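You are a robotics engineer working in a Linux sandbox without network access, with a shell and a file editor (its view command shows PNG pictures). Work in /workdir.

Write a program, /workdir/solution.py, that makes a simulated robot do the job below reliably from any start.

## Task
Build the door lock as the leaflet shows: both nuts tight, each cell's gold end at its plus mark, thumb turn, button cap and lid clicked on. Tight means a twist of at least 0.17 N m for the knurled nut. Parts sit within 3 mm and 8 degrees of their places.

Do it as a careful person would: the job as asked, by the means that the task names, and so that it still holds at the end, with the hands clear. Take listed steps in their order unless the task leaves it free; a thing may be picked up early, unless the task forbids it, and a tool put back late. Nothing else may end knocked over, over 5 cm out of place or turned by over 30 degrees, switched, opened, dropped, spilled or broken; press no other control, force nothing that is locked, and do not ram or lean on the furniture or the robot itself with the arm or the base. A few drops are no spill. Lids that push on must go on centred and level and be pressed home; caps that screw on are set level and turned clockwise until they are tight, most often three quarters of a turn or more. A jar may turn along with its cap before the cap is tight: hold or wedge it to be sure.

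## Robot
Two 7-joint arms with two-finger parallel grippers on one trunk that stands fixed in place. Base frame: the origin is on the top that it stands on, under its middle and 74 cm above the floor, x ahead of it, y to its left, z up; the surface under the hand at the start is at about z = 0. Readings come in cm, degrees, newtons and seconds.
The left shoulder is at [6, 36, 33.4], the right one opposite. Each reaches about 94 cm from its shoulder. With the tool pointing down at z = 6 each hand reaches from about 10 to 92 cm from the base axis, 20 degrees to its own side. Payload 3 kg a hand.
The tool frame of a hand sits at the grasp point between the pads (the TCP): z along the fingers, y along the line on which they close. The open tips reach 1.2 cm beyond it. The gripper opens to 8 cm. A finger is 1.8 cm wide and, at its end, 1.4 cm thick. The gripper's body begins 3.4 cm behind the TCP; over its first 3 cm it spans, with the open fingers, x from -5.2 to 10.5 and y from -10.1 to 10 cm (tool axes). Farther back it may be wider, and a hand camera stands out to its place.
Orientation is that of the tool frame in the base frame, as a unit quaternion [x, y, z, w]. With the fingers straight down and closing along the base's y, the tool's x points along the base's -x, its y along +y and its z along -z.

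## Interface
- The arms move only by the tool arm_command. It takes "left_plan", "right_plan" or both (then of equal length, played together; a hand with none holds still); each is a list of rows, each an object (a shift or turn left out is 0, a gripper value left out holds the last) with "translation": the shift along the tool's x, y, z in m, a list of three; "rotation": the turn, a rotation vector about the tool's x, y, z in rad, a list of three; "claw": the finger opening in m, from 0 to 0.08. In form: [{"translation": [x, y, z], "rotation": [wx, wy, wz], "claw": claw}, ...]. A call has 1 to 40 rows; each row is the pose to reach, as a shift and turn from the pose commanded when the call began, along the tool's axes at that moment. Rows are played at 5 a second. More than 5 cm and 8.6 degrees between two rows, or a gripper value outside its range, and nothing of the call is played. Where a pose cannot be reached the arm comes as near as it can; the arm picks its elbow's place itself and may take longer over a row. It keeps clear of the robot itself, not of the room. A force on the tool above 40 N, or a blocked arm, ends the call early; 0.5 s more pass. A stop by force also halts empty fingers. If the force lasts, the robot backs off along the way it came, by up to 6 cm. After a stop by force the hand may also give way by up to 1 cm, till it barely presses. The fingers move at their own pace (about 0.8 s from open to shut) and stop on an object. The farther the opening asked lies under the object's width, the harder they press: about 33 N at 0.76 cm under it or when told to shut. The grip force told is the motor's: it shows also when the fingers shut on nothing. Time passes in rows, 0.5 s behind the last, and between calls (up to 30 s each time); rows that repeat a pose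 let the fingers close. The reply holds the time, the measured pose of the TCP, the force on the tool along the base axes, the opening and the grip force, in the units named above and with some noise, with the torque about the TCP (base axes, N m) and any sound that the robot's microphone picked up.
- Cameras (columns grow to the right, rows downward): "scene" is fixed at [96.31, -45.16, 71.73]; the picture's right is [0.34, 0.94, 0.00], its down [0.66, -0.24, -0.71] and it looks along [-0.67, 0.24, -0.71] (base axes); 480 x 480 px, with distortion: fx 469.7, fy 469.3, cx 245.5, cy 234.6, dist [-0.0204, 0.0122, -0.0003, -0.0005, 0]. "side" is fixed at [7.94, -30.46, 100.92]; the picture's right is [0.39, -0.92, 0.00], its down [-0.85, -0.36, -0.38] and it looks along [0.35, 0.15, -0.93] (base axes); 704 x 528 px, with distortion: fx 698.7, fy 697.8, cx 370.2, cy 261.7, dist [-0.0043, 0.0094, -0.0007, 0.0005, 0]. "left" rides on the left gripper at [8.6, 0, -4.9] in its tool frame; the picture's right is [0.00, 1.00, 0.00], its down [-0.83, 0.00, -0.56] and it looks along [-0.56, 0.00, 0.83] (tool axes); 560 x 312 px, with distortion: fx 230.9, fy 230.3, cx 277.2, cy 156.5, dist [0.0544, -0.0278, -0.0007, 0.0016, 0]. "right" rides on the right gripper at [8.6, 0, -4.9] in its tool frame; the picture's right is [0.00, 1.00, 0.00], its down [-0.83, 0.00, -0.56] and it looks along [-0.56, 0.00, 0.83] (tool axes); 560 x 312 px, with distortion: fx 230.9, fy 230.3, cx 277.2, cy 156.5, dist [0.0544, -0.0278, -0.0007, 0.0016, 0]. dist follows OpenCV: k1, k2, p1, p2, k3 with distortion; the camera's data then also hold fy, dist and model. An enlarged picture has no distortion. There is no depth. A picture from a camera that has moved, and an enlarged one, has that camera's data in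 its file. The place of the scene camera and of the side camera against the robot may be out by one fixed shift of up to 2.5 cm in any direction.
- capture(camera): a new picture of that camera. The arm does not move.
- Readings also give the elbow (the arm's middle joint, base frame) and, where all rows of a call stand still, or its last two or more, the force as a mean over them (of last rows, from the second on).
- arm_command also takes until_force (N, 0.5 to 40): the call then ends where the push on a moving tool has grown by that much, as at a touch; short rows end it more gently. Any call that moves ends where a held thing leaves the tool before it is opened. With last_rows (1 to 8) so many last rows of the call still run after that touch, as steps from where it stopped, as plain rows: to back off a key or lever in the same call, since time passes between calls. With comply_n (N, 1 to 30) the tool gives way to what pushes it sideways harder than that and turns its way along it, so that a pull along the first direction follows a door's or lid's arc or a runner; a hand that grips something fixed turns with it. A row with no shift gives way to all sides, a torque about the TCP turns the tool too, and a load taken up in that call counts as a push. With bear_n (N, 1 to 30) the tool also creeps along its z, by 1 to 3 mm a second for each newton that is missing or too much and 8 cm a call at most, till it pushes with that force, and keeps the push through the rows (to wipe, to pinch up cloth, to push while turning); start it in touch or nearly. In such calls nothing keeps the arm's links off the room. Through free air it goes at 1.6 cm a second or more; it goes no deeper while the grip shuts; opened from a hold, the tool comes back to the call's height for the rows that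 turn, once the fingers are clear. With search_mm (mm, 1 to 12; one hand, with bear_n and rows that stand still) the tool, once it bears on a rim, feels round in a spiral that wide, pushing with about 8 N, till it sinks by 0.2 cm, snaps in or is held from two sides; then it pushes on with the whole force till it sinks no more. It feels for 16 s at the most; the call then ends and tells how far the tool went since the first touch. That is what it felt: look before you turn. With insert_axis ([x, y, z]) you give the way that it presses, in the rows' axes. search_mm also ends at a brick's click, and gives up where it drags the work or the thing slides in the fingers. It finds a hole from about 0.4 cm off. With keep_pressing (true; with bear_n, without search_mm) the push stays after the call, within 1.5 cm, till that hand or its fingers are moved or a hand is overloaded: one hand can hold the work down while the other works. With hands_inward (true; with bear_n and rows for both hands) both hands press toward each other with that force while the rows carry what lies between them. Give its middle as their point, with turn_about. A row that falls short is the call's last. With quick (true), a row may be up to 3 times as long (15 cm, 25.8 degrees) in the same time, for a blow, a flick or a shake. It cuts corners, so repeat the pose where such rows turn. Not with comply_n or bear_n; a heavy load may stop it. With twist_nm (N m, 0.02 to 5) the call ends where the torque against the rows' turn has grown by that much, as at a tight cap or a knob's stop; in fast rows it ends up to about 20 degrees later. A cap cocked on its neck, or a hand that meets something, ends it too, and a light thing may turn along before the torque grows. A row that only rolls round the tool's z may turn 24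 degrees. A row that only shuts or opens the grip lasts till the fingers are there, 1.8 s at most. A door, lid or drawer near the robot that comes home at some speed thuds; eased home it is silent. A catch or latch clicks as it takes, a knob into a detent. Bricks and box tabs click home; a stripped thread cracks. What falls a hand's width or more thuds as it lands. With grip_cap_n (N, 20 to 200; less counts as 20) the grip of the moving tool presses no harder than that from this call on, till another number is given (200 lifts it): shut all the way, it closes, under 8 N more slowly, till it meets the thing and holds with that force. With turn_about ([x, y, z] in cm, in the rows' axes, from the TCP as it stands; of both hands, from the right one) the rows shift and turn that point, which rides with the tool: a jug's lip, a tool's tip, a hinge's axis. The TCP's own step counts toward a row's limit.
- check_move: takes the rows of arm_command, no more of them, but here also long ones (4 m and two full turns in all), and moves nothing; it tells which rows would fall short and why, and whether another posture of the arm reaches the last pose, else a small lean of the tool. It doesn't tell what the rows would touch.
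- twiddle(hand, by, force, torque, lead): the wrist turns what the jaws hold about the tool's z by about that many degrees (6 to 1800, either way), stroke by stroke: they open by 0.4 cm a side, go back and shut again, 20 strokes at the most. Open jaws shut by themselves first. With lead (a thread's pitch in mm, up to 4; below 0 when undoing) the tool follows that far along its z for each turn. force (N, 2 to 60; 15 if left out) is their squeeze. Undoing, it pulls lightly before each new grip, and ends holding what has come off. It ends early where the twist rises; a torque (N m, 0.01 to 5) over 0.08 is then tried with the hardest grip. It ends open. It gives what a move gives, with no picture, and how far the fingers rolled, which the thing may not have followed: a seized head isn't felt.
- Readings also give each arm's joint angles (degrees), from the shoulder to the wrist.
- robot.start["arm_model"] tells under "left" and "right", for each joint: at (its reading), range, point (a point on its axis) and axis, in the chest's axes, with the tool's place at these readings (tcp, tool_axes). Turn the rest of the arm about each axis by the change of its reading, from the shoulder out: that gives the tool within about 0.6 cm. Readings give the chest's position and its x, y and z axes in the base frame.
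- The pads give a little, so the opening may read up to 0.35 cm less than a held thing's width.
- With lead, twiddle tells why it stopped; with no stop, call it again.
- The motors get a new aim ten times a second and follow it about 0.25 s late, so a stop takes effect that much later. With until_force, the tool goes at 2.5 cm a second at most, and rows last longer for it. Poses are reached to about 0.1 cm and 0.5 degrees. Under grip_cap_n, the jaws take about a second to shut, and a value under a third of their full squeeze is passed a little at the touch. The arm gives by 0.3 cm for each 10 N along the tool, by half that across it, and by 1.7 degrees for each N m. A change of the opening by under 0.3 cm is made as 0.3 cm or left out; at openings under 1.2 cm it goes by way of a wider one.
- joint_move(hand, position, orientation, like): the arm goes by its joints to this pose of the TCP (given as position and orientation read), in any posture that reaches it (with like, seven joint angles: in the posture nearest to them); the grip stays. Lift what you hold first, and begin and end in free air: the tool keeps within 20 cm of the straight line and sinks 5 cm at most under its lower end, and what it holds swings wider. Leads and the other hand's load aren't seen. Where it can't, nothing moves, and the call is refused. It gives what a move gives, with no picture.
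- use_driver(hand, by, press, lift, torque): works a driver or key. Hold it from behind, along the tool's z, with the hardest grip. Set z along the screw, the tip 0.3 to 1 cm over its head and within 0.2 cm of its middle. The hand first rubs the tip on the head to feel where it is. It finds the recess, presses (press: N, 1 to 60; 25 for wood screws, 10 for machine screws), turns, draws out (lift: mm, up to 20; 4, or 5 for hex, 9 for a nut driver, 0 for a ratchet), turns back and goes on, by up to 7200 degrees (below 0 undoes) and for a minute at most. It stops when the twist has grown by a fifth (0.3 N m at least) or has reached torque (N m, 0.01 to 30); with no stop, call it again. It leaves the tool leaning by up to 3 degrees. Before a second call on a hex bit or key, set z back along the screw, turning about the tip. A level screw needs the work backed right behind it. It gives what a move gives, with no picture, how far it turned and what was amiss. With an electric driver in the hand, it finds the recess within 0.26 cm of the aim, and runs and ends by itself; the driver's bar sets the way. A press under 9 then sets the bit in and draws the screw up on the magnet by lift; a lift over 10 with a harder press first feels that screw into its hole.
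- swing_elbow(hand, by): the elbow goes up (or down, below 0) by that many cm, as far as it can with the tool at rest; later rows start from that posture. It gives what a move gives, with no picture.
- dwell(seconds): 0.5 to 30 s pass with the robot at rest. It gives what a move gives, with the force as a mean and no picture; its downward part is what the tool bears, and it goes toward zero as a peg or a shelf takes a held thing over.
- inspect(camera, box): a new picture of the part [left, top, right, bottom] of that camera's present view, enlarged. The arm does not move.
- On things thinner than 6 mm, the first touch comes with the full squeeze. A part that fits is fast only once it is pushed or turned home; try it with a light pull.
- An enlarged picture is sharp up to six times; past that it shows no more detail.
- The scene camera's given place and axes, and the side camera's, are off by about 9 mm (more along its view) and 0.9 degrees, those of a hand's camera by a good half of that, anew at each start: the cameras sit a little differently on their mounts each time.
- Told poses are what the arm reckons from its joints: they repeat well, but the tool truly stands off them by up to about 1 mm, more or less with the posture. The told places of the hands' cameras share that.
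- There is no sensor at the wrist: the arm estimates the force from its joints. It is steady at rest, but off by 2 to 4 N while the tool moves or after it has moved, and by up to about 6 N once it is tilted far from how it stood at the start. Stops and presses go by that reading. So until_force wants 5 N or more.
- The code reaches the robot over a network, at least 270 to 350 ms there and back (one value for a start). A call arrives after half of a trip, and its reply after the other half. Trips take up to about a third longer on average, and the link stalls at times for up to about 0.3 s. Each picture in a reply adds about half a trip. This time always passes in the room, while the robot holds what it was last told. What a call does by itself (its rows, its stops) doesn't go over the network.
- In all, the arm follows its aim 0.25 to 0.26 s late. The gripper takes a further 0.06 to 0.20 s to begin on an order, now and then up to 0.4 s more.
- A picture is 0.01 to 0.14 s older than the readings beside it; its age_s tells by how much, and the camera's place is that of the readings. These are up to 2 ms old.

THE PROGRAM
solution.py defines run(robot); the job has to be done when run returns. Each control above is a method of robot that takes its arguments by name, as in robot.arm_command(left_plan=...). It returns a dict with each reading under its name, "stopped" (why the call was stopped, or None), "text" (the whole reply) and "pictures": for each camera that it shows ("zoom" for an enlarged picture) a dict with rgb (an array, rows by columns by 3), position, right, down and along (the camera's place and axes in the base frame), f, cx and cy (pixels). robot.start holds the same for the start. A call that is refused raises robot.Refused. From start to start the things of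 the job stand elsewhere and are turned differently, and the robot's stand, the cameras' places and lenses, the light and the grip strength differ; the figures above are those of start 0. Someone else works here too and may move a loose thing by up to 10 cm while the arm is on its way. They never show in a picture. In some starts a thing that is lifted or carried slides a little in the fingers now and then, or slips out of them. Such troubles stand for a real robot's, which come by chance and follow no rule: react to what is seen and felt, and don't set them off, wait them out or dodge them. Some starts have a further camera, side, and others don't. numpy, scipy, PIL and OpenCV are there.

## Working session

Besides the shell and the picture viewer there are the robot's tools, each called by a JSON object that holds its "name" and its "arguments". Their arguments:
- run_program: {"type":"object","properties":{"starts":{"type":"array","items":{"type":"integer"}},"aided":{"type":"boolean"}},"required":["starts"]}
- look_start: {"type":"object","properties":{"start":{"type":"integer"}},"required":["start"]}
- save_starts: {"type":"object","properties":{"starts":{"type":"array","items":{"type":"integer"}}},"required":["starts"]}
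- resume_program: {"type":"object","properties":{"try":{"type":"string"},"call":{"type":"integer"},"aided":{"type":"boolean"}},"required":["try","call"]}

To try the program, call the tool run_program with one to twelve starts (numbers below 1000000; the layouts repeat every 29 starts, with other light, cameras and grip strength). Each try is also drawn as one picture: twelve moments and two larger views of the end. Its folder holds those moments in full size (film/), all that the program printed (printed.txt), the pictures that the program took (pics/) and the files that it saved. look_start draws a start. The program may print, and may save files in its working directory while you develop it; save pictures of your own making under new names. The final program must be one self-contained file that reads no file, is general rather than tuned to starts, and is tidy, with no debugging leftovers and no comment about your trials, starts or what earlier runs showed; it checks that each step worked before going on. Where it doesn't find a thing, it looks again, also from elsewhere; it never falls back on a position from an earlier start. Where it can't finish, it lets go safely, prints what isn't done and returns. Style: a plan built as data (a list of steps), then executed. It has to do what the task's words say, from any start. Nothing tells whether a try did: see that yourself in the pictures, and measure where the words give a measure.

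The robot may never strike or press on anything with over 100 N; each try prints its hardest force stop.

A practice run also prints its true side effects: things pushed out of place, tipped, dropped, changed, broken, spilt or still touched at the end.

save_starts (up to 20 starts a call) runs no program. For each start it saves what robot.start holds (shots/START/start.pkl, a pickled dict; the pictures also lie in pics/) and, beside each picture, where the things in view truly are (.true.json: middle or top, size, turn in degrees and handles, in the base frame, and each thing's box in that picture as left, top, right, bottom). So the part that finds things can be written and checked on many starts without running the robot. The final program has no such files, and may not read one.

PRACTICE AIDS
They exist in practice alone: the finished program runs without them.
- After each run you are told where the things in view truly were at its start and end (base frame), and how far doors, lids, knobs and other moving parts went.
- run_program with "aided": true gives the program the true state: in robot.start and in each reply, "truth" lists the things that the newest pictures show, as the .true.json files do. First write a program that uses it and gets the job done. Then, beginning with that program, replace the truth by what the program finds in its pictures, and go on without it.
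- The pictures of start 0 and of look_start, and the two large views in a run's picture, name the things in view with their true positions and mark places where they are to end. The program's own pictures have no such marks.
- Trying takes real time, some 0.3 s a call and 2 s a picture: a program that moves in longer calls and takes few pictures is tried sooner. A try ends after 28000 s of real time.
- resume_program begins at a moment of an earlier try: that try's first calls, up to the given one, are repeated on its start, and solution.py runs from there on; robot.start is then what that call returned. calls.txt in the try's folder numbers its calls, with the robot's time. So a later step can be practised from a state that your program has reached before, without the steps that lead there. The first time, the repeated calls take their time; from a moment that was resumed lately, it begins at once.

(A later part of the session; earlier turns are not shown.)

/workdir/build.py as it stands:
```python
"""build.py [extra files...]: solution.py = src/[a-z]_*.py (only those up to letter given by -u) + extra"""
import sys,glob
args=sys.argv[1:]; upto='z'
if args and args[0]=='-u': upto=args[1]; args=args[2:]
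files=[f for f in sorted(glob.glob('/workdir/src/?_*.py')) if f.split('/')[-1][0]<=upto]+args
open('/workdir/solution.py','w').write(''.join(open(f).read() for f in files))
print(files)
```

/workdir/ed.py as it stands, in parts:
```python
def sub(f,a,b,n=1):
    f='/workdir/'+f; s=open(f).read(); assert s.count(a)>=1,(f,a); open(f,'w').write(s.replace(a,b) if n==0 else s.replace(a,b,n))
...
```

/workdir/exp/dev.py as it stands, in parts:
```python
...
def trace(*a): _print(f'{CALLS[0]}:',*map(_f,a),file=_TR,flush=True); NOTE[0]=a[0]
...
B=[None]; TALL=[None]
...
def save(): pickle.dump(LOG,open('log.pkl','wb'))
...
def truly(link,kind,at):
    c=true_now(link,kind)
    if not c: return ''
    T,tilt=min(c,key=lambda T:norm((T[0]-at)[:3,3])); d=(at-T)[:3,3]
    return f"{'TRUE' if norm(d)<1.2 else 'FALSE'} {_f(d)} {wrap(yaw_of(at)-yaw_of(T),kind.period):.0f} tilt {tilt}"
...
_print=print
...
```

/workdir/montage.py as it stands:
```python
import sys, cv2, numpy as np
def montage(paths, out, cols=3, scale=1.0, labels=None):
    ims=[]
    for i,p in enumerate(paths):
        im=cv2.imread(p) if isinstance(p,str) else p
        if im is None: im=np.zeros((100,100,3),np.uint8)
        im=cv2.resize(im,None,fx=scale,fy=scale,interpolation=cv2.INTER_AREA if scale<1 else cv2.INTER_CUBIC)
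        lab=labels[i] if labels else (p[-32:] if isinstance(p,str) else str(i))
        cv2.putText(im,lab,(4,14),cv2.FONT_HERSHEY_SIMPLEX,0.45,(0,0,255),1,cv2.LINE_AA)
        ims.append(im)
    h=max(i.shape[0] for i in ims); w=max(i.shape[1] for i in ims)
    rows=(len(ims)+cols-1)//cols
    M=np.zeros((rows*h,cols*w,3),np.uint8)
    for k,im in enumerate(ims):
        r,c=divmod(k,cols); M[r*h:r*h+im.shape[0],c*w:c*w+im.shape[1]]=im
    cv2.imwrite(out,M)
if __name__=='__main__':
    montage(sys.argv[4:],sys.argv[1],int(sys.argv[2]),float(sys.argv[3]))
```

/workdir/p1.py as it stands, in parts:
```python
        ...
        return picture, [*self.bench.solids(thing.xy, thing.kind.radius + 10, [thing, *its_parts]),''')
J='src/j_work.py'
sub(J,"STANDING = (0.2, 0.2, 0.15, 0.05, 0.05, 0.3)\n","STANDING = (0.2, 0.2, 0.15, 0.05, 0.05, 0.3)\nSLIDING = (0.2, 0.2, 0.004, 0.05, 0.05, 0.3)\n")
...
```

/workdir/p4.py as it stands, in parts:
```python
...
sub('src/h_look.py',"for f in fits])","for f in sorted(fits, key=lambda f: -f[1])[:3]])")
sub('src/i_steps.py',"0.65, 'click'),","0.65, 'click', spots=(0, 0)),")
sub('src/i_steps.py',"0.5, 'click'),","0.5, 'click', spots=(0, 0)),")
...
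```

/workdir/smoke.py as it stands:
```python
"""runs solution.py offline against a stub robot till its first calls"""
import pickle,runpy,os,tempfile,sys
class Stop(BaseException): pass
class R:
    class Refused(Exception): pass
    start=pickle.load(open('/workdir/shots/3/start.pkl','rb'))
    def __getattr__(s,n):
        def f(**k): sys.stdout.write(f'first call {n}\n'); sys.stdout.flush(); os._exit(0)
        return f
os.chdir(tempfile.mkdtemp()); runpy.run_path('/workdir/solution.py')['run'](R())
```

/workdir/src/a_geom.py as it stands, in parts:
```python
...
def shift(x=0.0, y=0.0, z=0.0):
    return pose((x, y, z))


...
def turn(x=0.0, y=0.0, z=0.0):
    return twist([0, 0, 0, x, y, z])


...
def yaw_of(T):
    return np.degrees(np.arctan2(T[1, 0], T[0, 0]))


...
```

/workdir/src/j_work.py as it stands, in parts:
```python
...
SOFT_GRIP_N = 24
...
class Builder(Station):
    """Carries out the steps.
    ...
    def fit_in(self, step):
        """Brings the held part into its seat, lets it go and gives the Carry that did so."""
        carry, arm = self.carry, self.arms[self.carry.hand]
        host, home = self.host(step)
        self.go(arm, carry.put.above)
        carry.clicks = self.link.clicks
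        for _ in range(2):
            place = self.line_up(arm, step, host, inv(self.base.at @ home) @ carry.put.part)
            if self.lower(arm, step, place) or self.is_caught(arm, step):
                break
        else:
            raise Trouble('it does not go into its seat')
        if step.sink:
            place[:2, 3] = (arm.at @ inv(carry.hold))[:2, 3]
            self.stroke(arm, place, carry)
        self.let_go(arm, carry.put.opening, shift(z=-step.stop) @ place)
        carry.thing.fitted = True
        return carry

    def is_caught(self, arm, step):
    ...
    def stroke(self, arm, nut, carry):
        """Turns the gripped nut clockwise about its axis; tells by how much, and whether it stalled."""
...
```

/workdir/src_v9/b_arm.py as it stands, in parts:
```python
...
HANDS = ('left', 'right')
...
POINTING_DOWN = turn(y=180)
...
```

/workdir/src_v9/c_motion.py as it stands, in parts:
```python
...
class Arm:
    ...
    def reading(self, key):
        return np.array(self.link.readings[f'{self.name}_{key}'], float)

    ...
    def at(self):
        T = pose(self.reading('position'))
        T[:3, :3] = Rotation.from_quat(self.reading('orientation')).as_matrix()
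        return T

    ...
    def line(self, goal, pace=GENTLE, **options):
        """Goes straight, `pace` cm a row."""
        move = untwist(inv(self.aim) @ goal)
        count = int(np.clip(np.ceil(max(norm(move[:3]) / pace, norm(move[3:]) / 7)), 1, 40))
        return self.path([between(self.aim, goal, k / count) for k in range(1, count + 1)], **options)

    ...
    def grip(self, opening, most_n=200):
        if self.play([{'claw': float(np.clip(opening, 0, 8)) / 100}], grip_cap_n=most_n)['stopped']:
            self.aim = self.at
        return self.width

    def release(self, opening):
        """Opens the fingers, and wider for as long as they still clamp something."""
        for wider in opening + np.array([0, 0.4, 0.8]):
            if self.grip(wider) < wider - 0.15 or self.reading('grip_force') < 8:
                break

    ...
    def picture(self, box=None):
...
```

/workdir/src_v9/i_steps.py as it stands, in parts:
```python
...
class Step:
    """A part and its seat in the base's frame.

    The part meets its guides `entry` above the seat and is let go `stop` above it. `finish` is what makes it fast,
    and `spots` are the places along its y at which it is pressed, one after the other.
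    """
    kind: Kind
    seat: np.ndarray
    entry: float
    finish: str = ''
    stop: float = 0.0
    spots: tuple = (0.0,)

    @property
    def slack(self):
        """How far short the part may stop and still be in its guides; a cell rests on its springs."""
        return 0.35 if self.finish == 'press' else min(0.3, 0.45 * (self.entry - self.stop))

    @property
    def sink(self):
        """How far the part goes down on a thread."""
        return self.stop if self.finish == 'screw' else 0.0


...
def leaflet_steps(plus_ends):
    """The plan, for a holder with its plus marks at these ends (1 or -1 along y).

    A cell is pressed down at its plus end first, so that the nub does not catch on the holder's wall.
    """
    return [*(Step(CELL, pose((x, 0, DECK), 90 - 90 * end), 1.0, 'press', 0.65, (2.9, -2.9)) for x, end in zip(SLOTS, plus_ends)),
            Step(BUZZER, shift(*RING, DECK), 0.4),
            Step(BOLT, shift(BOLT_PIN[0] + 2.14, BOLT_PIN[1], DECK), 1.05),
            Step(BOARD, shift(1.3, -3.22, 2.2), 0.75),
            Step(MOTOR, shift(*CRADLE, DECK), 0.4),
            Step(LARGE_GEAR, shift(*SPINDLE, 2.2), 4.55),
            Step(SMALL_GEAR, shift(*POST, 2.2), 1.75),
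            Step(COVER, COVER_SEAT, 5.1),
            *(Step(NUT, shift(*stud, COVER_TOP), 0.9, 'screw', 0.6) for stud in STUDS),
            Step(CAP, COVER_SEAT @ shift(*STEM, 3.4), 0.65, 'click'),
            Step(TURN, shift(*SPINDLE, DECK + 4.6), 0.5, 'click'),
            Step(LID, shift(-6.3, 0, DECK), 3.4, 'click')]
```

View /workdir/view/a.png

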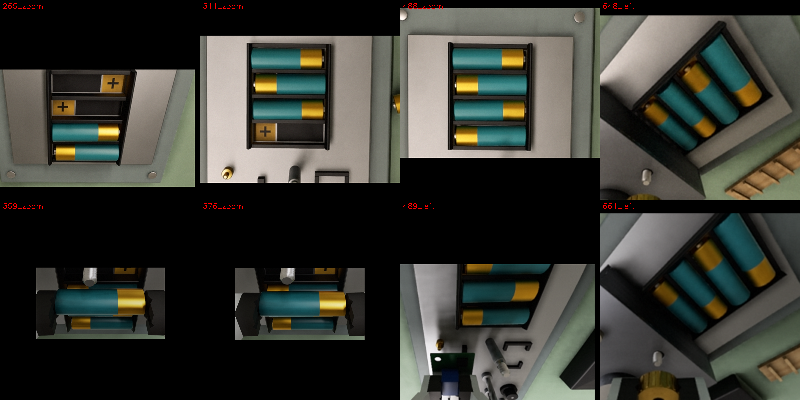

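```bash
cd /workdir && cat > exp/turn.py <<'EOF'

def run(robot):
    pics={h:robot.capture(camera=h)['pictures'][h] for h in HANDS}
    robot.start=dict(robot.dwell(seconds=0.5),pictures=pics)
    b=B[0]=Builder(robot); arm=min(b.arms.values(),key=lambda a:a.at[2,3])
    def T(tag):
        arm.picture(); _print(tag,[(t['centre'],t['yaw'],t.get('tilt')) for t in b.link.readings['truth'] if t['name']=='thumb turn'],arm.at[:3,3].round(2),round(yaw_of(arm.at@POINTING_DOWN)),arm.width,b.link.clicks,arm.reading('force'))
    T('before')
    over=arm.aim; top=shift(z=-1.2)@over
    arm.line(top@shift(0,0,1.5),0.1,until_force=29); T('pressing'); arm.line(over); T('pressed')
    arm.grip(3); arm.line(shift(z=-1.1)@top,0.25,until_force=10); T('round it')
    arm.grip(0,SOFT_GRIP_N); T('gripped'); arm.release(1.8); T('released'); arm.line(over); T('away')
    save()
EOF
python build.py exp/dev.py exp/turn.py >/dev/null
```

```text
(no output)
```

{"name": "resume_program", "arguments": {"try": "054_start122", "call": 935, "aided": true}}

```text
start 122: the program ran to its end; ended at 1939 s after 17 calls; force stops 1, the hardest at 45 N; side effects: none; picture: runs/055_start122/film.png
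truly, at the start (base frame, cm): dead bolt middle [33.0, -37.6, 0.7], turned 109.0 degrees; round buzzer middle [27.4, -24.6, 0.7], turned 161.0 degrees; worm motor middle [5.8, -17.6, 0.9], turned -109.0 degrees; large gear middle [16.1, -5.9, 0.8], turned 121.0 degrees; small gear middle [20.8, 14.3, 0.8], turned -140.0 degrees; circuit board middle [10.0, -9.9, 0.8], turned -119.0 degrees; lock cover middle [58.2, -32.4, 2.3], turned -133.0 degrees; teal cell middle [22.6, 7.4, 1.2], turned -33.0 degrees; teal cell middle [37.9, 7.3, 0.7], turned 79.0 degrees; teal cell middle [52.8, -7.6, 0.7], turned -138.0 degrees; teal cell middle [36.2, -5.9, 0.7], turned 13.0 degrees; knurled nut middle [42.8, -27.2, 0.7], turned -75.0 degrees; knurled nut middle [39.3, -32.4, 0.7], turned 115.0 degrees; thumb turn middle [51.2, -18.4, 1.1], turned -3.0 degrees; red button cap middle [61.0, -16.5, 0.6], turned 24.0 degrees; battery lid middle [41.6, -1.0, 1.6], turned 129.0 degrees
truly, at the end (base frame, cm): dead bolt middle [35.7, -24.3, 2.3], turned -45.0 degrees; round buzzer middle [39.1, -18.3, 2.3], turned 25.0 degrees; worm motor middle [35.1, -15.7, 2.5], turned -45.0 degrees; large gear middle [35.0, -18.8, 3.0], turned 168.0 degrees; small gear middle [37.6, -20.3, 3.0], turned 83.0 degrees; circuit board middle [29.9, -19.7, 3.0], turned -45.0 degrees; lock cover middle [34.5, -19.5, 3.9], turned -45.0 degrees; teal cell middle [28.8, -13.9, 2.3], turned 136.0 degrees; teal cell middle [27.5, -12.7, 2.3], turned -45.0 degrees; teal cell middle [24.9, -10.2, 2.3], turned -45.0 degrees; teal cell middle [26.2, -11.4, 2.3], turned -46.0 degrees; knurled nut middle [59.0, -20.9, 1.0], turned 19.0 degrees; knurled nut middle [35.6, -15.7, 6.0], turned -13.0 degrees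; thumb turn middle [35.0, -18.7, 7.3], turned 135.0 degrees; red button cap middle [29.4, -19.6, 5.6], turned -49.0 degrees; battery lid middle [41.6, -1.0, 1.6], turned 129.0 degrees
before [([35.0, -18.8, 7.4], 135.0, 0)] [ 34.97 -18.69  10.03] -45 0.0 0 [ 0.9 -1.3 -1. ]
pressing [([35.0, -18.7, 7.3], 135.0, 0)] [ 34.97 -18.71   9.55] -45 0.0 1 [1.5 0.6 2.2]
pressed [([35.0, -18.7, 7.3], 135.0, 0)] [ 34.94 -18.65   9.98] -45 0.0 1 [ 2.   0.2 -0.9]
round it [([35.0, -18.7, 7.3], 135.0, 0)] [ 34.99 -18.74   8.18] -45 3.01 1 [3.8 0.9 0.3]
gripped [([35.0, -18.7, 7.3], 135.0, 0)] [ 34.94 -18.64   8.2 ] -45 0.83 1 [3.7 1.7 2. ]
released [([35.0, -18.7, 7.3], 135.0, 0)] [ 34.95 -18.64   8.2 ] -45 1.82 1 [3.5 1.7 2. ]
away [([35.0, -18.7, 7.3], 135.0, 0)] [ 34.99 -18.56  10.07] -45 1.82 1 [ 1.6 -0.4 -2.1]
```

```bash
cd /workdir && python - <<'EOF'
s=open('exp/turn.py').read()
s=s.replace("    arm.grip(0,SOFT_GRIP_N); T('gripped'); arm.release(1.8); T('released'); arm.line(over); T('away')\n",
"""    low=arm.aim
    for a in (10,0,-10,0):
        arm.line(low@turn(z=a)); arm.grip(0,SOFT_GRIP_N); T(f'gripped {a}'); _print(arm.reading('ft_torque')); arm.release(1.8); T('released')
    arm.line(over); T('away')
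""")
open('exp/turn.py','w').write(s)
EOF
python build.py exp/dev.py exp/turn.py >/dev/null
```

```text
(no output)
```

{"name": "resume_program", "arguments": {"try": "054_start122", "call": 935, "aided": true}}

```text
start 122: the program ran to its end; ended at 1955 s after 33 calls; force stops 0; side effects: none; picture: runs/056_start122/film.png
truly, at the start (base frame, cm): dead bolt middle [33.0, -37.6, 0.7], turned 109.0 degrees; round buzzer middle [27.4, -24.6, 0.7], turned 161.0 degrees; worm motor middle [5.8, -17.6, 0.9], turned -109.0 degrees; large gear middle [16.1, -5.9, 0.8], turned 121.0 degrees; small gear middle [20.8, 14.3, 0.8], turned -140.0 degrees; circuit board middle [10.0, -9.9, 0.8], turned -119.0 degrees; lock cover middle [58.2, -32.4, 2.3], turned -133.0 degrees; teal cell middle [22.6, 7.4, 1.2], turned -33.0 degrees; teal cell middle [37.9, 7.3, 0.7], turned 79.0 degrees; teal cell middle [52.8, -7.6, 0.7], turned -138.0 degrees; teal cell middle [36.2, -5.9, 0.7], turned 13.0 degrees; knurled nut middle [42.8, -27.2, 0.7], turned -75.0 degrees; knurled nut middle [39.3, -32.4, 0.7], turned 115.0 degrees; thumb turn middle [51.2, -18.4, 1.1], turned -3.0 degrees; red button cap middle [61.0, -16.5, 0.6], turned 24.0 degrees; battery lid middle [41.6, -1.0, 1.6], turned 129.0 degrees
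truly, at the end (base frame, cm): dead bolt middle [35.7, -24.3, 2.3], turned -45.0 degrees; lock cover middle [34.5, -19.5, 3.9], turned -45.0 degrees; teal cell middle [28.8, -13.9, 2.3], turned 136.0 degrees; teal cell middle [27.5, -12.7, 2.3], turned -45.0 degrees; teal cell middle [24.9, -10.2, 2.3], turned -45.0 degrees; teal cell middle [26.2, -11.4, 2.3], turned -46.0 degrees; knurled nut middle [59.0, -20.9, 1.0], turned 19.0 degrees; knurled nut middle [35.7, -15.6, 6.0], turned -11.0 degrees; thumb turn middle [35.0, -18.7, 7.3], turned 135.0 degrees; red button cap middle [29.4, -19.6, 5.6], turned -49.0 degrees; battery lid middle [41.6, -1.0, 1.6], turned 129.0 degrees; cell rest middle [27.3, 4.4, 0.5], turned -33.0 degrees; leaflet middle [56.5, 8.4, 13.3], turned -45.0 degrees
before [([35.0, -18.8, 7.4], 135.0, 0)] [ 34.97 -18.69  10.03] -45 0.0 0 [ 1.  -1.2 -0.8]
pressing [([35.0, -18.7, 7.3], 135.0, 0)] [ 34.99 -18.69   9.56] -45 0.0 1 [1.6 0.5 2. ]
pressed [([35.0, -18.7, 7.3], 135.0, 0)] [ 34.97 -18.68   9.96] -45 0.0 1 [0.8 0.3 0.1]
round it [([35.0, -18.7, 7.3], 135.0, 0)] [ 34.98 -18.74   8.22] -45 3.01 1 [ 2.9 -0.3  0.3]
gripped 10 [([35.0, -18.7, 7.3], 135.0, 0)] [ 34.95 -18.66   8.21] -54 1.12 1 [2.5 1.8 2.9]
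[-0.25  0.35  0.37]
released [([35.0, -18.7, 7.3], 135.0, 0)] [ 34.96 -18.66   8.2 ] -55 1.82 1 [ 1.2 -0.1  1.3]
gripped 0 [([35.0, -18.7, 7.3], 135.0, 0)] [ 34.95 -18.66   8.23] -45 0.83 1 [ 1.2 -0.8 -1.8]
[ 0.09  0.15 -0.02]
released [([35.0, -18.7, 7.3], 135.0, 0)] [ 34.95 -18.66   8.23] -45 1.82 1 [ 1.1 -1.1 -2.1]
gripped -10 [([35.0, -18.7, 7.3], 135.0, 0)] [ 34.94 -18.65   8.23] -36 1.12 1 [4.  1.  0.3]
[-0.17  0.46 -0.41]
released [([35.0, -18.7, 7.3], 135.0, 0)] [ 34.92 -18.66   8.24] -35 1.82 1 [ 2.9 -1.4 -0.7]
gripped 0 [([35.0, -18.7, 7.3], 135.0, 0)] [ 34.97 -18.66   8.24] -45 0.83 1 [2.4 0.5 0.5]
[-0.05  0.33  0.01]
released [([35.0, -18.7, 7.3], 135.0, 0)] [ 34.97 -18.66   8.23] -45 1.82 1 [2.1 0.2 0.3]
away [([35.0, -18.7, 7.3], 135.0, 0)] [ 34.95 -18.64  10.01] -45 1.82 1 [0.  0.7 0. ]
```

```bash
cd /workdir && python - <<'EOF'
from ed import *
sub('src/i_steps.py','''    and `spots` are the places along its y at which it is pressed, one after the other.
''','''    and `spots` are the places along its y at which it is pressed, one after the other. A part that `spins` in its
    seat is pushed home while the fingers still hold it straight.
''')
sub('src/i_steps.py','''    spots: tuple = (0.0,)
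''','''    spots: tuple = (0.0,)
    spins: bool = False
''')
sub('src/i_steps.py',"DECK + 4.6), 0.5, 'click'),","DECK + 4.6), 0.5, 'click', spins=True),")
sub('src/j_work.py','''            self.stroke(arm, place, carry)
        self.let_go''','''            self.stroke(arm, place, carry)
        if step.spins:
            arm.line(shift(z=-1.5) @ arm.aim, 0.1, until_force=29)
            trace('pushed', (arm.at - place @ carry.hold)[:3, 3], arm.reading('force'), self.link.clicks - carry.clicks, truly(self.link, step.kind, place))
        self.let_go''')
EOF
sed -n '/^class Arm/,/def release/p' src/c_motion.py | sed -n '/def play/,/def grip/p'; python build.py exp/dev.py exp/full.py >/dev/null; python smoke.py
```

```text
    def play(self, rows, **options):
        return self.link.call('arm_command', **{f'{self.name}_plan': rows}, **options)

    def path(self, poses, **options):
        """Goes through poses, one a row. With until_force or twist_nm it tells whether it was stopped."""
        moves = [untwist(inv(self.aim) @ T) for T in poses]
        stopped = self.play([{'translation': (move[:3] / 100).tolist(), 'rotation': np.radians(move[3:]).tolist()}
                             for move in moves], **options)['stopped']
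        astray = norm(untwist(inv(poses[-1]) @ self.at) / [1, 1, 1, 5, 5, 5]) > 0.7
        self.aim = self.at if stopped or astray else poses[-1]
        if astray and not stopped:
            self.room.refused[self.name].append(self.q)
            raise Shortfall(f'the {self.name} hand did not get where it was sent')
        if stopped and not options:
            raise Trouble(f'the {self.name} hand was stopped')
        return bool(stopped)

    def line(self, goal, pace=GENTLE, **options):
        """Goes straight, `pace` cm a row."""
        move = untwist(inv(self.aim) @ goal)
        count = int(np.clip(np.ceil(max(norm(move[:3]) / pace, norm(move[3:]) / 7)), 1, 40))
        return self.path([between(self.aim, goal, k / count) for k in range(1, count + 1)], **options)

    def roll(self, angle):
        """Turns the hand quickly about its own axis."""
        count = int(abs(angle) / 23) + 1
        self.path([self.aim @ turn(z=angle * k / count) for k in range(1, count + 1)])

    def grip(self, opening, most_n=200):
first call joint_move
```

{"name": "run_program", "arguments": {"starts": [122,85,86,87], "aided": true}}

```text
start 122: the program ran to its end; ended at 1598 s after 822 calls; force stops 0; side effects: none; picture: runs/057_start122/film.png
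truly, at the start (base frame, cm): dead bolt middle [33.0, -37.6, 0.7], turned 109.0 degrees; round buzzer middle [27.4, -24.6, 0.7], turned 161.0 degrees; worm motor middle [5.8, -17.6, 0.9], turned -109.0 degrees; large gear middle [16.1, -5.9, 0.8], turned 121.0 degrees; small gear middle [20.8, 14.3, 0.8], turned -140.0 degrees; circuit board middle [10.0, -9.9, 0.8], turned -119.0 degrees; lock cover middle [58.2, -32.4, 2.3], turned -133.0 degrees; teal cell middle [22.6, 7.4, 1.2], turned -33.0 degrees; teal cell middle [37.9, 7.3, 0.7], turned 79.0 degrees; teal cell middle [52.8, -7.6, 0.7], turned -138.0 degrees; teal cell middle [36.2, -5.9, 0.7], turned 13.0 degrees; knurled nut middle [42.8, -27.2, 0.7], turned -75.0 degrees; knurled nut middle [39.3, -32.4, 0.7], turned 115.0 degrees; thumb turn middle [51.2, -18.4, 1.1], turned -3.0 degrees; red button cap middle [61.0, -16.5, 0.6], turned 24.0 degrees; battery lid middle [41.6, -1.0, 1.6], turned 129.0 degrees
truly, at the end (base frame, cm): dead bolt middle [35.7, -24.3, 2.3], turned -46.0 degrees; round buzzer middle [39.2, -18.3, 2.3], turned 26.0 degrees; worm motor middle [35.1, -15.7, 2.5], turned -45.0 degrees; large gear middle [35.1, -18.7, 3.0], turned -178.0 degrees; small gear middle [37.5, -20.3, 3.0], turned 60.0 degrees; circuit board middle [29.9, -19.7, 3.0], turned -45.0 degrees; lock cover middle [34.3, -19.5, 3.8], turned -45.0 degrees; teal cell middle [28.8, -13.9, 2.3], turned 136.0 degrees; teal cell middle [27.5, -12.7, 2.3], turned -44.0 degrees; teal cell middle [26.2, -11.5, 2.3], turned -46.0 degrees; teal cell middle [25.0, -10.2, 2.3], turned 135.0 degrees; knurled nut middle [31.2, -15.6, 5.7], turned 153.0 degrees; knurled nut middle [40.7, -20.2, 5.7], turned -69.0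 degrees; thumb turn middle [35.0, -18.7, 7.3], turned -45.0 degrees; red button cap middle [29.3, -19.6, 5.6], turned -53.0 degrees; battery lid middle [26.9, -12.0, 3.2], turned 135.0 degrees
The lock is built.

start 85: the program ran to its end; ended at 2284 s after 1151 calls; force stops 0; side effects: none; picture: runs/057_start85/film.png
truly, at the start (base frame, cm): dead bolt middle [47.7, -47.7, 0.7], turned 58.0 degrees; round buzzer middle [56.4, -24.4, 0.7], turned 9.0 degrees; worm motor middle [42.7, 0.0, 0.9], turned 146.0 degrees; large gear middle [23.6, 11.8, 0.8], turned -46.0 degrees; small gear middle [25.7, -24.7, 0.8], turned 153.0 degrees; circuit board middle [16.9, 22.1, 0.8], turned 21.0 degrees; lock cover middle [67.0, -29.1, 2.3], turned -168.0 degrees; teal cell middle [19.8, 2.2, 0.7], turned 121.0 degrees; teal cell middle [32.4, 2.5, 1.2], turned -40.0 degrees; teal cell middle [37.6, 8.5, 0.7], turned -173.0 degrees; teal cell middle [36.2, -7.8, 0.7], turned -94.0 degrees; knurled nut middle [26.9, -39.9, 0.7], turned -132.0 degrees; knurled nut middle [44.8, -33.9, 0.7], turned 21.0 degrees; thumb turn middle [59.1, -17.4, 1.1], turned 14.0 degrees; red button cap middle [44.8, -13.5, 0.6], turned -106.0 degrees; battery lid middle [49.0, -7.0, 1.6], turned 46.0 degrees
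truly, at the end (base frame, cm): dead bolt middle [35.8, -24.2, 2.3], turned -46.0 degrees; round buzzer middle [39.2, -18.3, 2.3], turned -76.0 degrees; worm motor middle [35.1, -15.6, 2.5], turned -45.0 degrees; large gear middle [35.1, -18.7, 3.0], turned -39.0 degrees; small gear middle [37.6, -20.3, 3.0], turned -25.0 degrees; circuit board middle [30.0, -19.7, 3.0], turned -45.0 degrees; lock cover middle [34.5, -19.5, 3.9], turned -45.0 degrees; teal cell middle [26.2, -11.5, 2.3], turned 135.0 degrees; teal cell middle [24.9, -10.2, 2.3], turned -45.0 degrees; teal cell middle [28.8, -13.9, 2.3], turned -45.0 degrees; teal cell middle [27.5, -12.7, 2.3], turned 135.0 degrees; knurled nut middle [40.7, -20.2, 5.7], turned 164.0 degrees; knurled nut middle [31.2, -15.6, 5.7], turned -152.0 degrees; thumb turn middle [35.0, -18.7, 7.3], turned -45.0 degrees; red button cap middle [29.5, -19.6, 5.6], turned 2.0 degrees; battery lid middle [26.9, -12.0, 3.2], turned -45.0 degrees
The lock is built.

start 86: the program ran to its end; ended at 2043 s after 1040 calls; force stops 1, the hardest at 50 N; side effects: none; picture: runs/057_start86/film.png
truly, at the start (base frame, cm): dead bolt middle [11.8, -20.5, 0.7], turned -121.0 degrees; round buzzer middle [22.9, -44.9, 0.7], turned -160.0 degrees; worm motor middle [27.0, -5.3, 0.9], turned -30.0 degrees; large gear middle [40.7, 6.6, 0.8], turned 57.0 degrees; small gear middle [51.5, 0.6, 0.8], turned -179.0 degrees; circuit board middle [41.1, -0.6, 0.8], turned -157.0 degrees; lock cover middle [45.3, -64.2, 2.3], turned 84.0 degrees; teal cell middle [41.5, -12.5, 0.7], turned -171.0 degrees; teal cell middle [50.6, -9.8, 0.7], turned -31.0 degrees; teal cell middle [51.4, -20.5, 0.7], turned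 -81.0 degrees; teal cell middle [44.6, -18.3, 1.2], turned -83.0 degrees; knurled nut middle [32.8, -49.0, 0.7], turned -153.0 degrees; knurled nut middle [17.6, -55.5, 0.7], turned 59.0 degrees; thumb turn middle [38.0, -50.3, 1.1], turned -92.0 degrees; red button cap middle [39.2, -29.3, 0.6], turned 129.0 degrees; battery lid middle [47.6, -30.3, 1.6], turned 26.0 degrees
truly, at the end (base frame, cm): dead bolt middle [28.1, -32.4, 2.3], turned -90.0 degrees; round buzzer middle [34.8, -30.5, 2.3], turned -83.0 degrees; worm motor middle [33.7, -25.9, 2.5], turned -90.0 degrees; large gear middle [31.5, -28.0, 3.0], turned -113.0 degrees; small gear middle [32.2, -30.9, 3.0], turned 173.0 degrees; circuit board middle [27.3, -25.2, 3.0], turned -90.0 degrees; lock cover middle [30.5, -28.1, 3.8], turned -90.0 degrees; teal cell middle [30.5, -18.4, 2.3], turned -89.0 degrees; teal cell middle [30.6, -20.2, 2.3], turned 90.0 degrees; teal cell middle [30.6, -16.6, 2.3], turned 89.0 degrees; teal cell middle [30.5, -14.8, 2.3], turned -89.0 degrees; knurled nut middle [34.5, -33.1, 5.7], turned 176.0 degrees; knurled nut middle [31.0, -23.1, 5.7], turned 63.0 degrees; thumb turn middle [31.5, -28.0, 7.3], turned 91.0 degrees; red button cap middle [26.9, -24.6, 5.6], turned 39.0 degrees; battery lid middle [30.5, -17.5, 3.2], turned -90.0 degrees
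The lock is built.

start 87: the program ran to its end; ended at 1790 s after 900 calls; force stops 1, the hardest at 40 N; side effects: none; picture: runs/057_start87/film.png
truly, at the start (base frame, cm): dead bolt middle [28.7, -31.3, 0.7], turned -139.0 degrees; round buzzer middle [45.9, -28.9, 0.7], turned -72.0 degrees; worm motor middle [10.7, 4.1, 0.9], turned -37.0 degrees; large gear middle [14.5, -2.9, 0.8], turned -180.0 degrees; small gear middle [14.2, 10.2, 0.8], turned 46.0 degrees; circuit board middle [12.3, -10.2, 0.8], turned -30.0 degrees; lock cover middle [49.5, -51.3, 2.3], turned -156.0 degrees; teal cell middle [32.4, 13.5, 0.7], turned -160.0 degrees; teal cell middle [38.0, 8.2, 0.7], turned -147.0 degrees; teal cell middle [45.6, 0.3, 0.7], turned 60.0 degrees; teal cell middle [36.4, -1.3, 1.2], turned -53.0 degrees; knurled nut middle [51.1, -37.2, 0.7], turned 109.0 degrees; knurled nut middle [65.9, -31.8, 0.7], turned 31.0 degrees; thumb turn middle [49.8, -24.8, 1.1], turned 134.0 degrees; red button cap middle [52.4, -29.4, 0.6], turned 50.0 degrees; battery lid middle [43.4, -10.4, 1.6], turned -41.0 degrees
truly, at the end (base frame, cm): dead bolt middle [35.7, -24.2, 2.3], turned -44.0 degrees; round buzzer middle [39.1, -18.3, 2.3], turned -158.0 degrees; worm motor middle [35.1, -15.7, 2.5], turned -45.0 degrees; large gear middle [35.0, -18.7, 3.0], turned -86.0 degrees; small gear middle [37.6, -20.3, 3.0], turned -161.0 degrees; lock cover middle [34.3, -19.4, 3.9], turned -45.0 degrees; teal cell middle [28.8, -14.0, 2.3], turned 134.0 degrees; teal cell middle [26.3, -11.4, 2.3], turned 135.0 degrees; teal cell middle [27.5, -12.7, 2.3], turned -45.0 degrees; teal cell middle [25.0, -10.2, 2.3], turned -45.0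 degrees; knurled nut middle [31.2, -15.6, 5.7], turned 110.0 degrees; knurled nut middle [40.7, -20.2, 5.7], turned 164.0 degrees; thumb turn middle [35.0, -18.7, 7.3], turned 135.0 degrees; red button cap middle [29.3, -19.5, 5.6], turned -54.0 degrees; battery lid middle [26.9, -12.0, 3.2], turned -45.0 degrees
The lock is built.
```

```bash
cd /workdir && for r in runs/057_*; do echo $r; sed -n '/thumb turn direct/,/== lid/p' $r/trace.txt | grep -v "examine\|host\|near\|hit" | cut -c1-130 | tail -9; grep -c DROPPED $r/trace.txt; done
```

```text
runs/057_start122
777: grip [-0.01 0.06 -0.00 -0.23 0.22 -0.17] 0.86 0.90 [22.40]
782: in hand [-0.02 -0.01 -0.02 -0.00 0.00 -0.22] 1.00 [-0.01 -0.01 -0.02 0.00 0.17 -0.29] 1.00 0.86
784: over seat [-0.04 -0.01 -0.06 0.25 0.02 0.20] [2.90 0.80 0.20]
785: down False [0.07 -0.03 0.09] [2.40 0.80 4.30] TRUE [0.02 -0.08 -0.21] 0 tilt 0
787:    >> arm_command snap stopped in row 15 (left hand): the force on the tool changed by as much as was asked; the commanded po
787: pushed [0.11 -0.06 -0.16] [1.50 2.10 -0.20] 1 TRUE [0.02 -0.08 -0.11] 0 tilt 0
792: pressed [-0.01 -0.01 0.05] [2.00 -0.80 0.70] 0 TRUE [0.02 -0.08 -0.11] 0 tilt 0
795: seated [-0.05 -0.03 -0.06 -0.96 -0.68 -0.09] 0.91 0.99 0.99 TRUE [-0.02 -0.09 0.00] -0 tilt 0
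795: == lid direct left 9.01 1.20 0.00 1542.00 daring 0.00 
0
runs/057_start85
1111: slid False [0.10 -0.04 0.55] [-0.60 -1.10 2.60]
1112: down True [0.11 -0.01 0.54] [0.80 -0.70 -0.70] TRUE [-0.23 0.09 -0.59] 0 tilt 0
1113: slid False [-0.06 -0.02 0.29] [-4.70 2.30 0.40]
1114: down False [-0.06 0.00 0.09] [-2.10 0.30 4.20] TRUE [-0.03 0.09 -0.19] 0 tilt 0
1116:    >> arm_command snap stopped in row 15 (left hand): the force on the tool changed by as much as was asked; the commanded p
1116: pushed [-0.15 0.04 -0.01] [-2.00 -1.50 0.70] 1 TRUE [0.07 -0.01 -0.09] 0 tilt 0
1121: pressed [0.18 -0.04 0.09] [0.90 -0.50 1.30] 0 TRUE [0.07 -0.01 -0.09] 0 tilt 0
1124: seated [-0.12 -0.09 0.01 -0.08 -0.66 -0.20] 1.00 0.85 0.86 TRUE [0.02 0.00 0.00] -0 tilt 0
1124: == lid direct left 4.14 1.20 0.00 2228.60 daring 0.00 
3
runs/057_start86
996: over seat [-0.02 0.01 -0.02 0.08 0.08 0.18] [2.90 0.00 1.70]
997: down True [0.00 -0.03 0.52] [1.30 0.10 -0.20] TRUE [-0.04 0.12 -0.56] 0 tilt 0
998: slid False [0.02 0.06 0.36] [-0.70 2.40 -0.90]
999: down False [0.02 0.05 0.12] [-0.10 1.50 4.30] TRUE [-0.04 0.02 -0.16] -1 tilt 0
1001:    >> arm_command snap stopped in row 16 (left hand): the force on the tool changed by as much as was asked; the commanded p
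1001: pushed [-0.05 0.07 -0.05] [1.60 -0.70 1.50] 1 TRUE [-0.04 0.02 -0.06] -1 tilt 0
1006: pressed [0.12 -0.03 0.04] [3.40 0.40 2.00] 0 TRUE [-0.04 0.02 -0.06] -1 tilt 0
1009: seated [-0.04 -0.06 -0.04 -0.44 -0.93 -0.17] 0.97 0.82 0.82 TRUE [-0.12 -0.02 0.00] -1 tilt 0
1009: == lid direct left 4.38 1.20 0.00 1983.30 daring 0.00 
0
runs/057_start87
855: over seat [-0.01 -0.03 0.06 0.15 0.06 0.22] [-0.40 -0.60 2.70]
856: down True [0.01 -0.00 0.42] [-0.10 -1.00 1.20] TRUE [0.04 -0.07 -0.54] 1 tilt 0
857: slid False [0.13 -0.02 0.27] [-0.70 -0.10 0.10]
858: down False [0.10 -0.04 0.03] [-0.60 -1.00 3.00] TRUE [-0.06 -0.07 -0.24] -0 tilt 0
860:    >> arm_command snap stopped in row 12 (right hand): the force on the tool changed by as much as was asked; the commanded p
860: pushed [0.10 -0.06 -0.16] [-1.00 0.70 0.70] 1 TRUE [-0.06 -0.07 -0.14] -0 tilt 0
865: pressed [-0.01 0.06 0.05] [0.40 0.30 2.00] 0 TRUE [-0.06 -0.07 -0.14] -0 tilt 0
868: seated [-0.11 -0.01 -0.03 0.23 -0.10 1.55] 0.90 0.99 0.99 TRUE [0.04 -0.01 0.00] -0 tilt 0
868: == lid direct left 16.41 1.20 0.00 1720.60 daring 0.00 
1
```

```bash
cd /workdir && python final.py && python smoke.py && cp solution.py final_v3.py && diff final_v2.py final_v3.py; ls runs | tail -3
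```

```text
2574 lines, longest 138
first call joint_move
2092c2092,2093
<     and `spots` are the places along its y at which it is pressed, one after the other.
---
>     and `spots` are the places along its y at which it is pressed, one after the other. A part that `spins` in its
>     seat is pushed home while the fingers still hold it straight.
2099a2101
>     spins: bool = False
2131c2133
<             Step(TURN, shift(*SPINDLE, DECK + 4.6), 0.5, 'click'),
---
>             Step(TURN, shift(*SPINDLE, DECK + 4.6), 0.5, 'click', spins=True),
2433a2436,2437
>         if step.spins:
>             arm.line(shift(z=-1.5) @ arm.aim, 0.1, until_force=29)
057_start85
057_start86
057_start87
```

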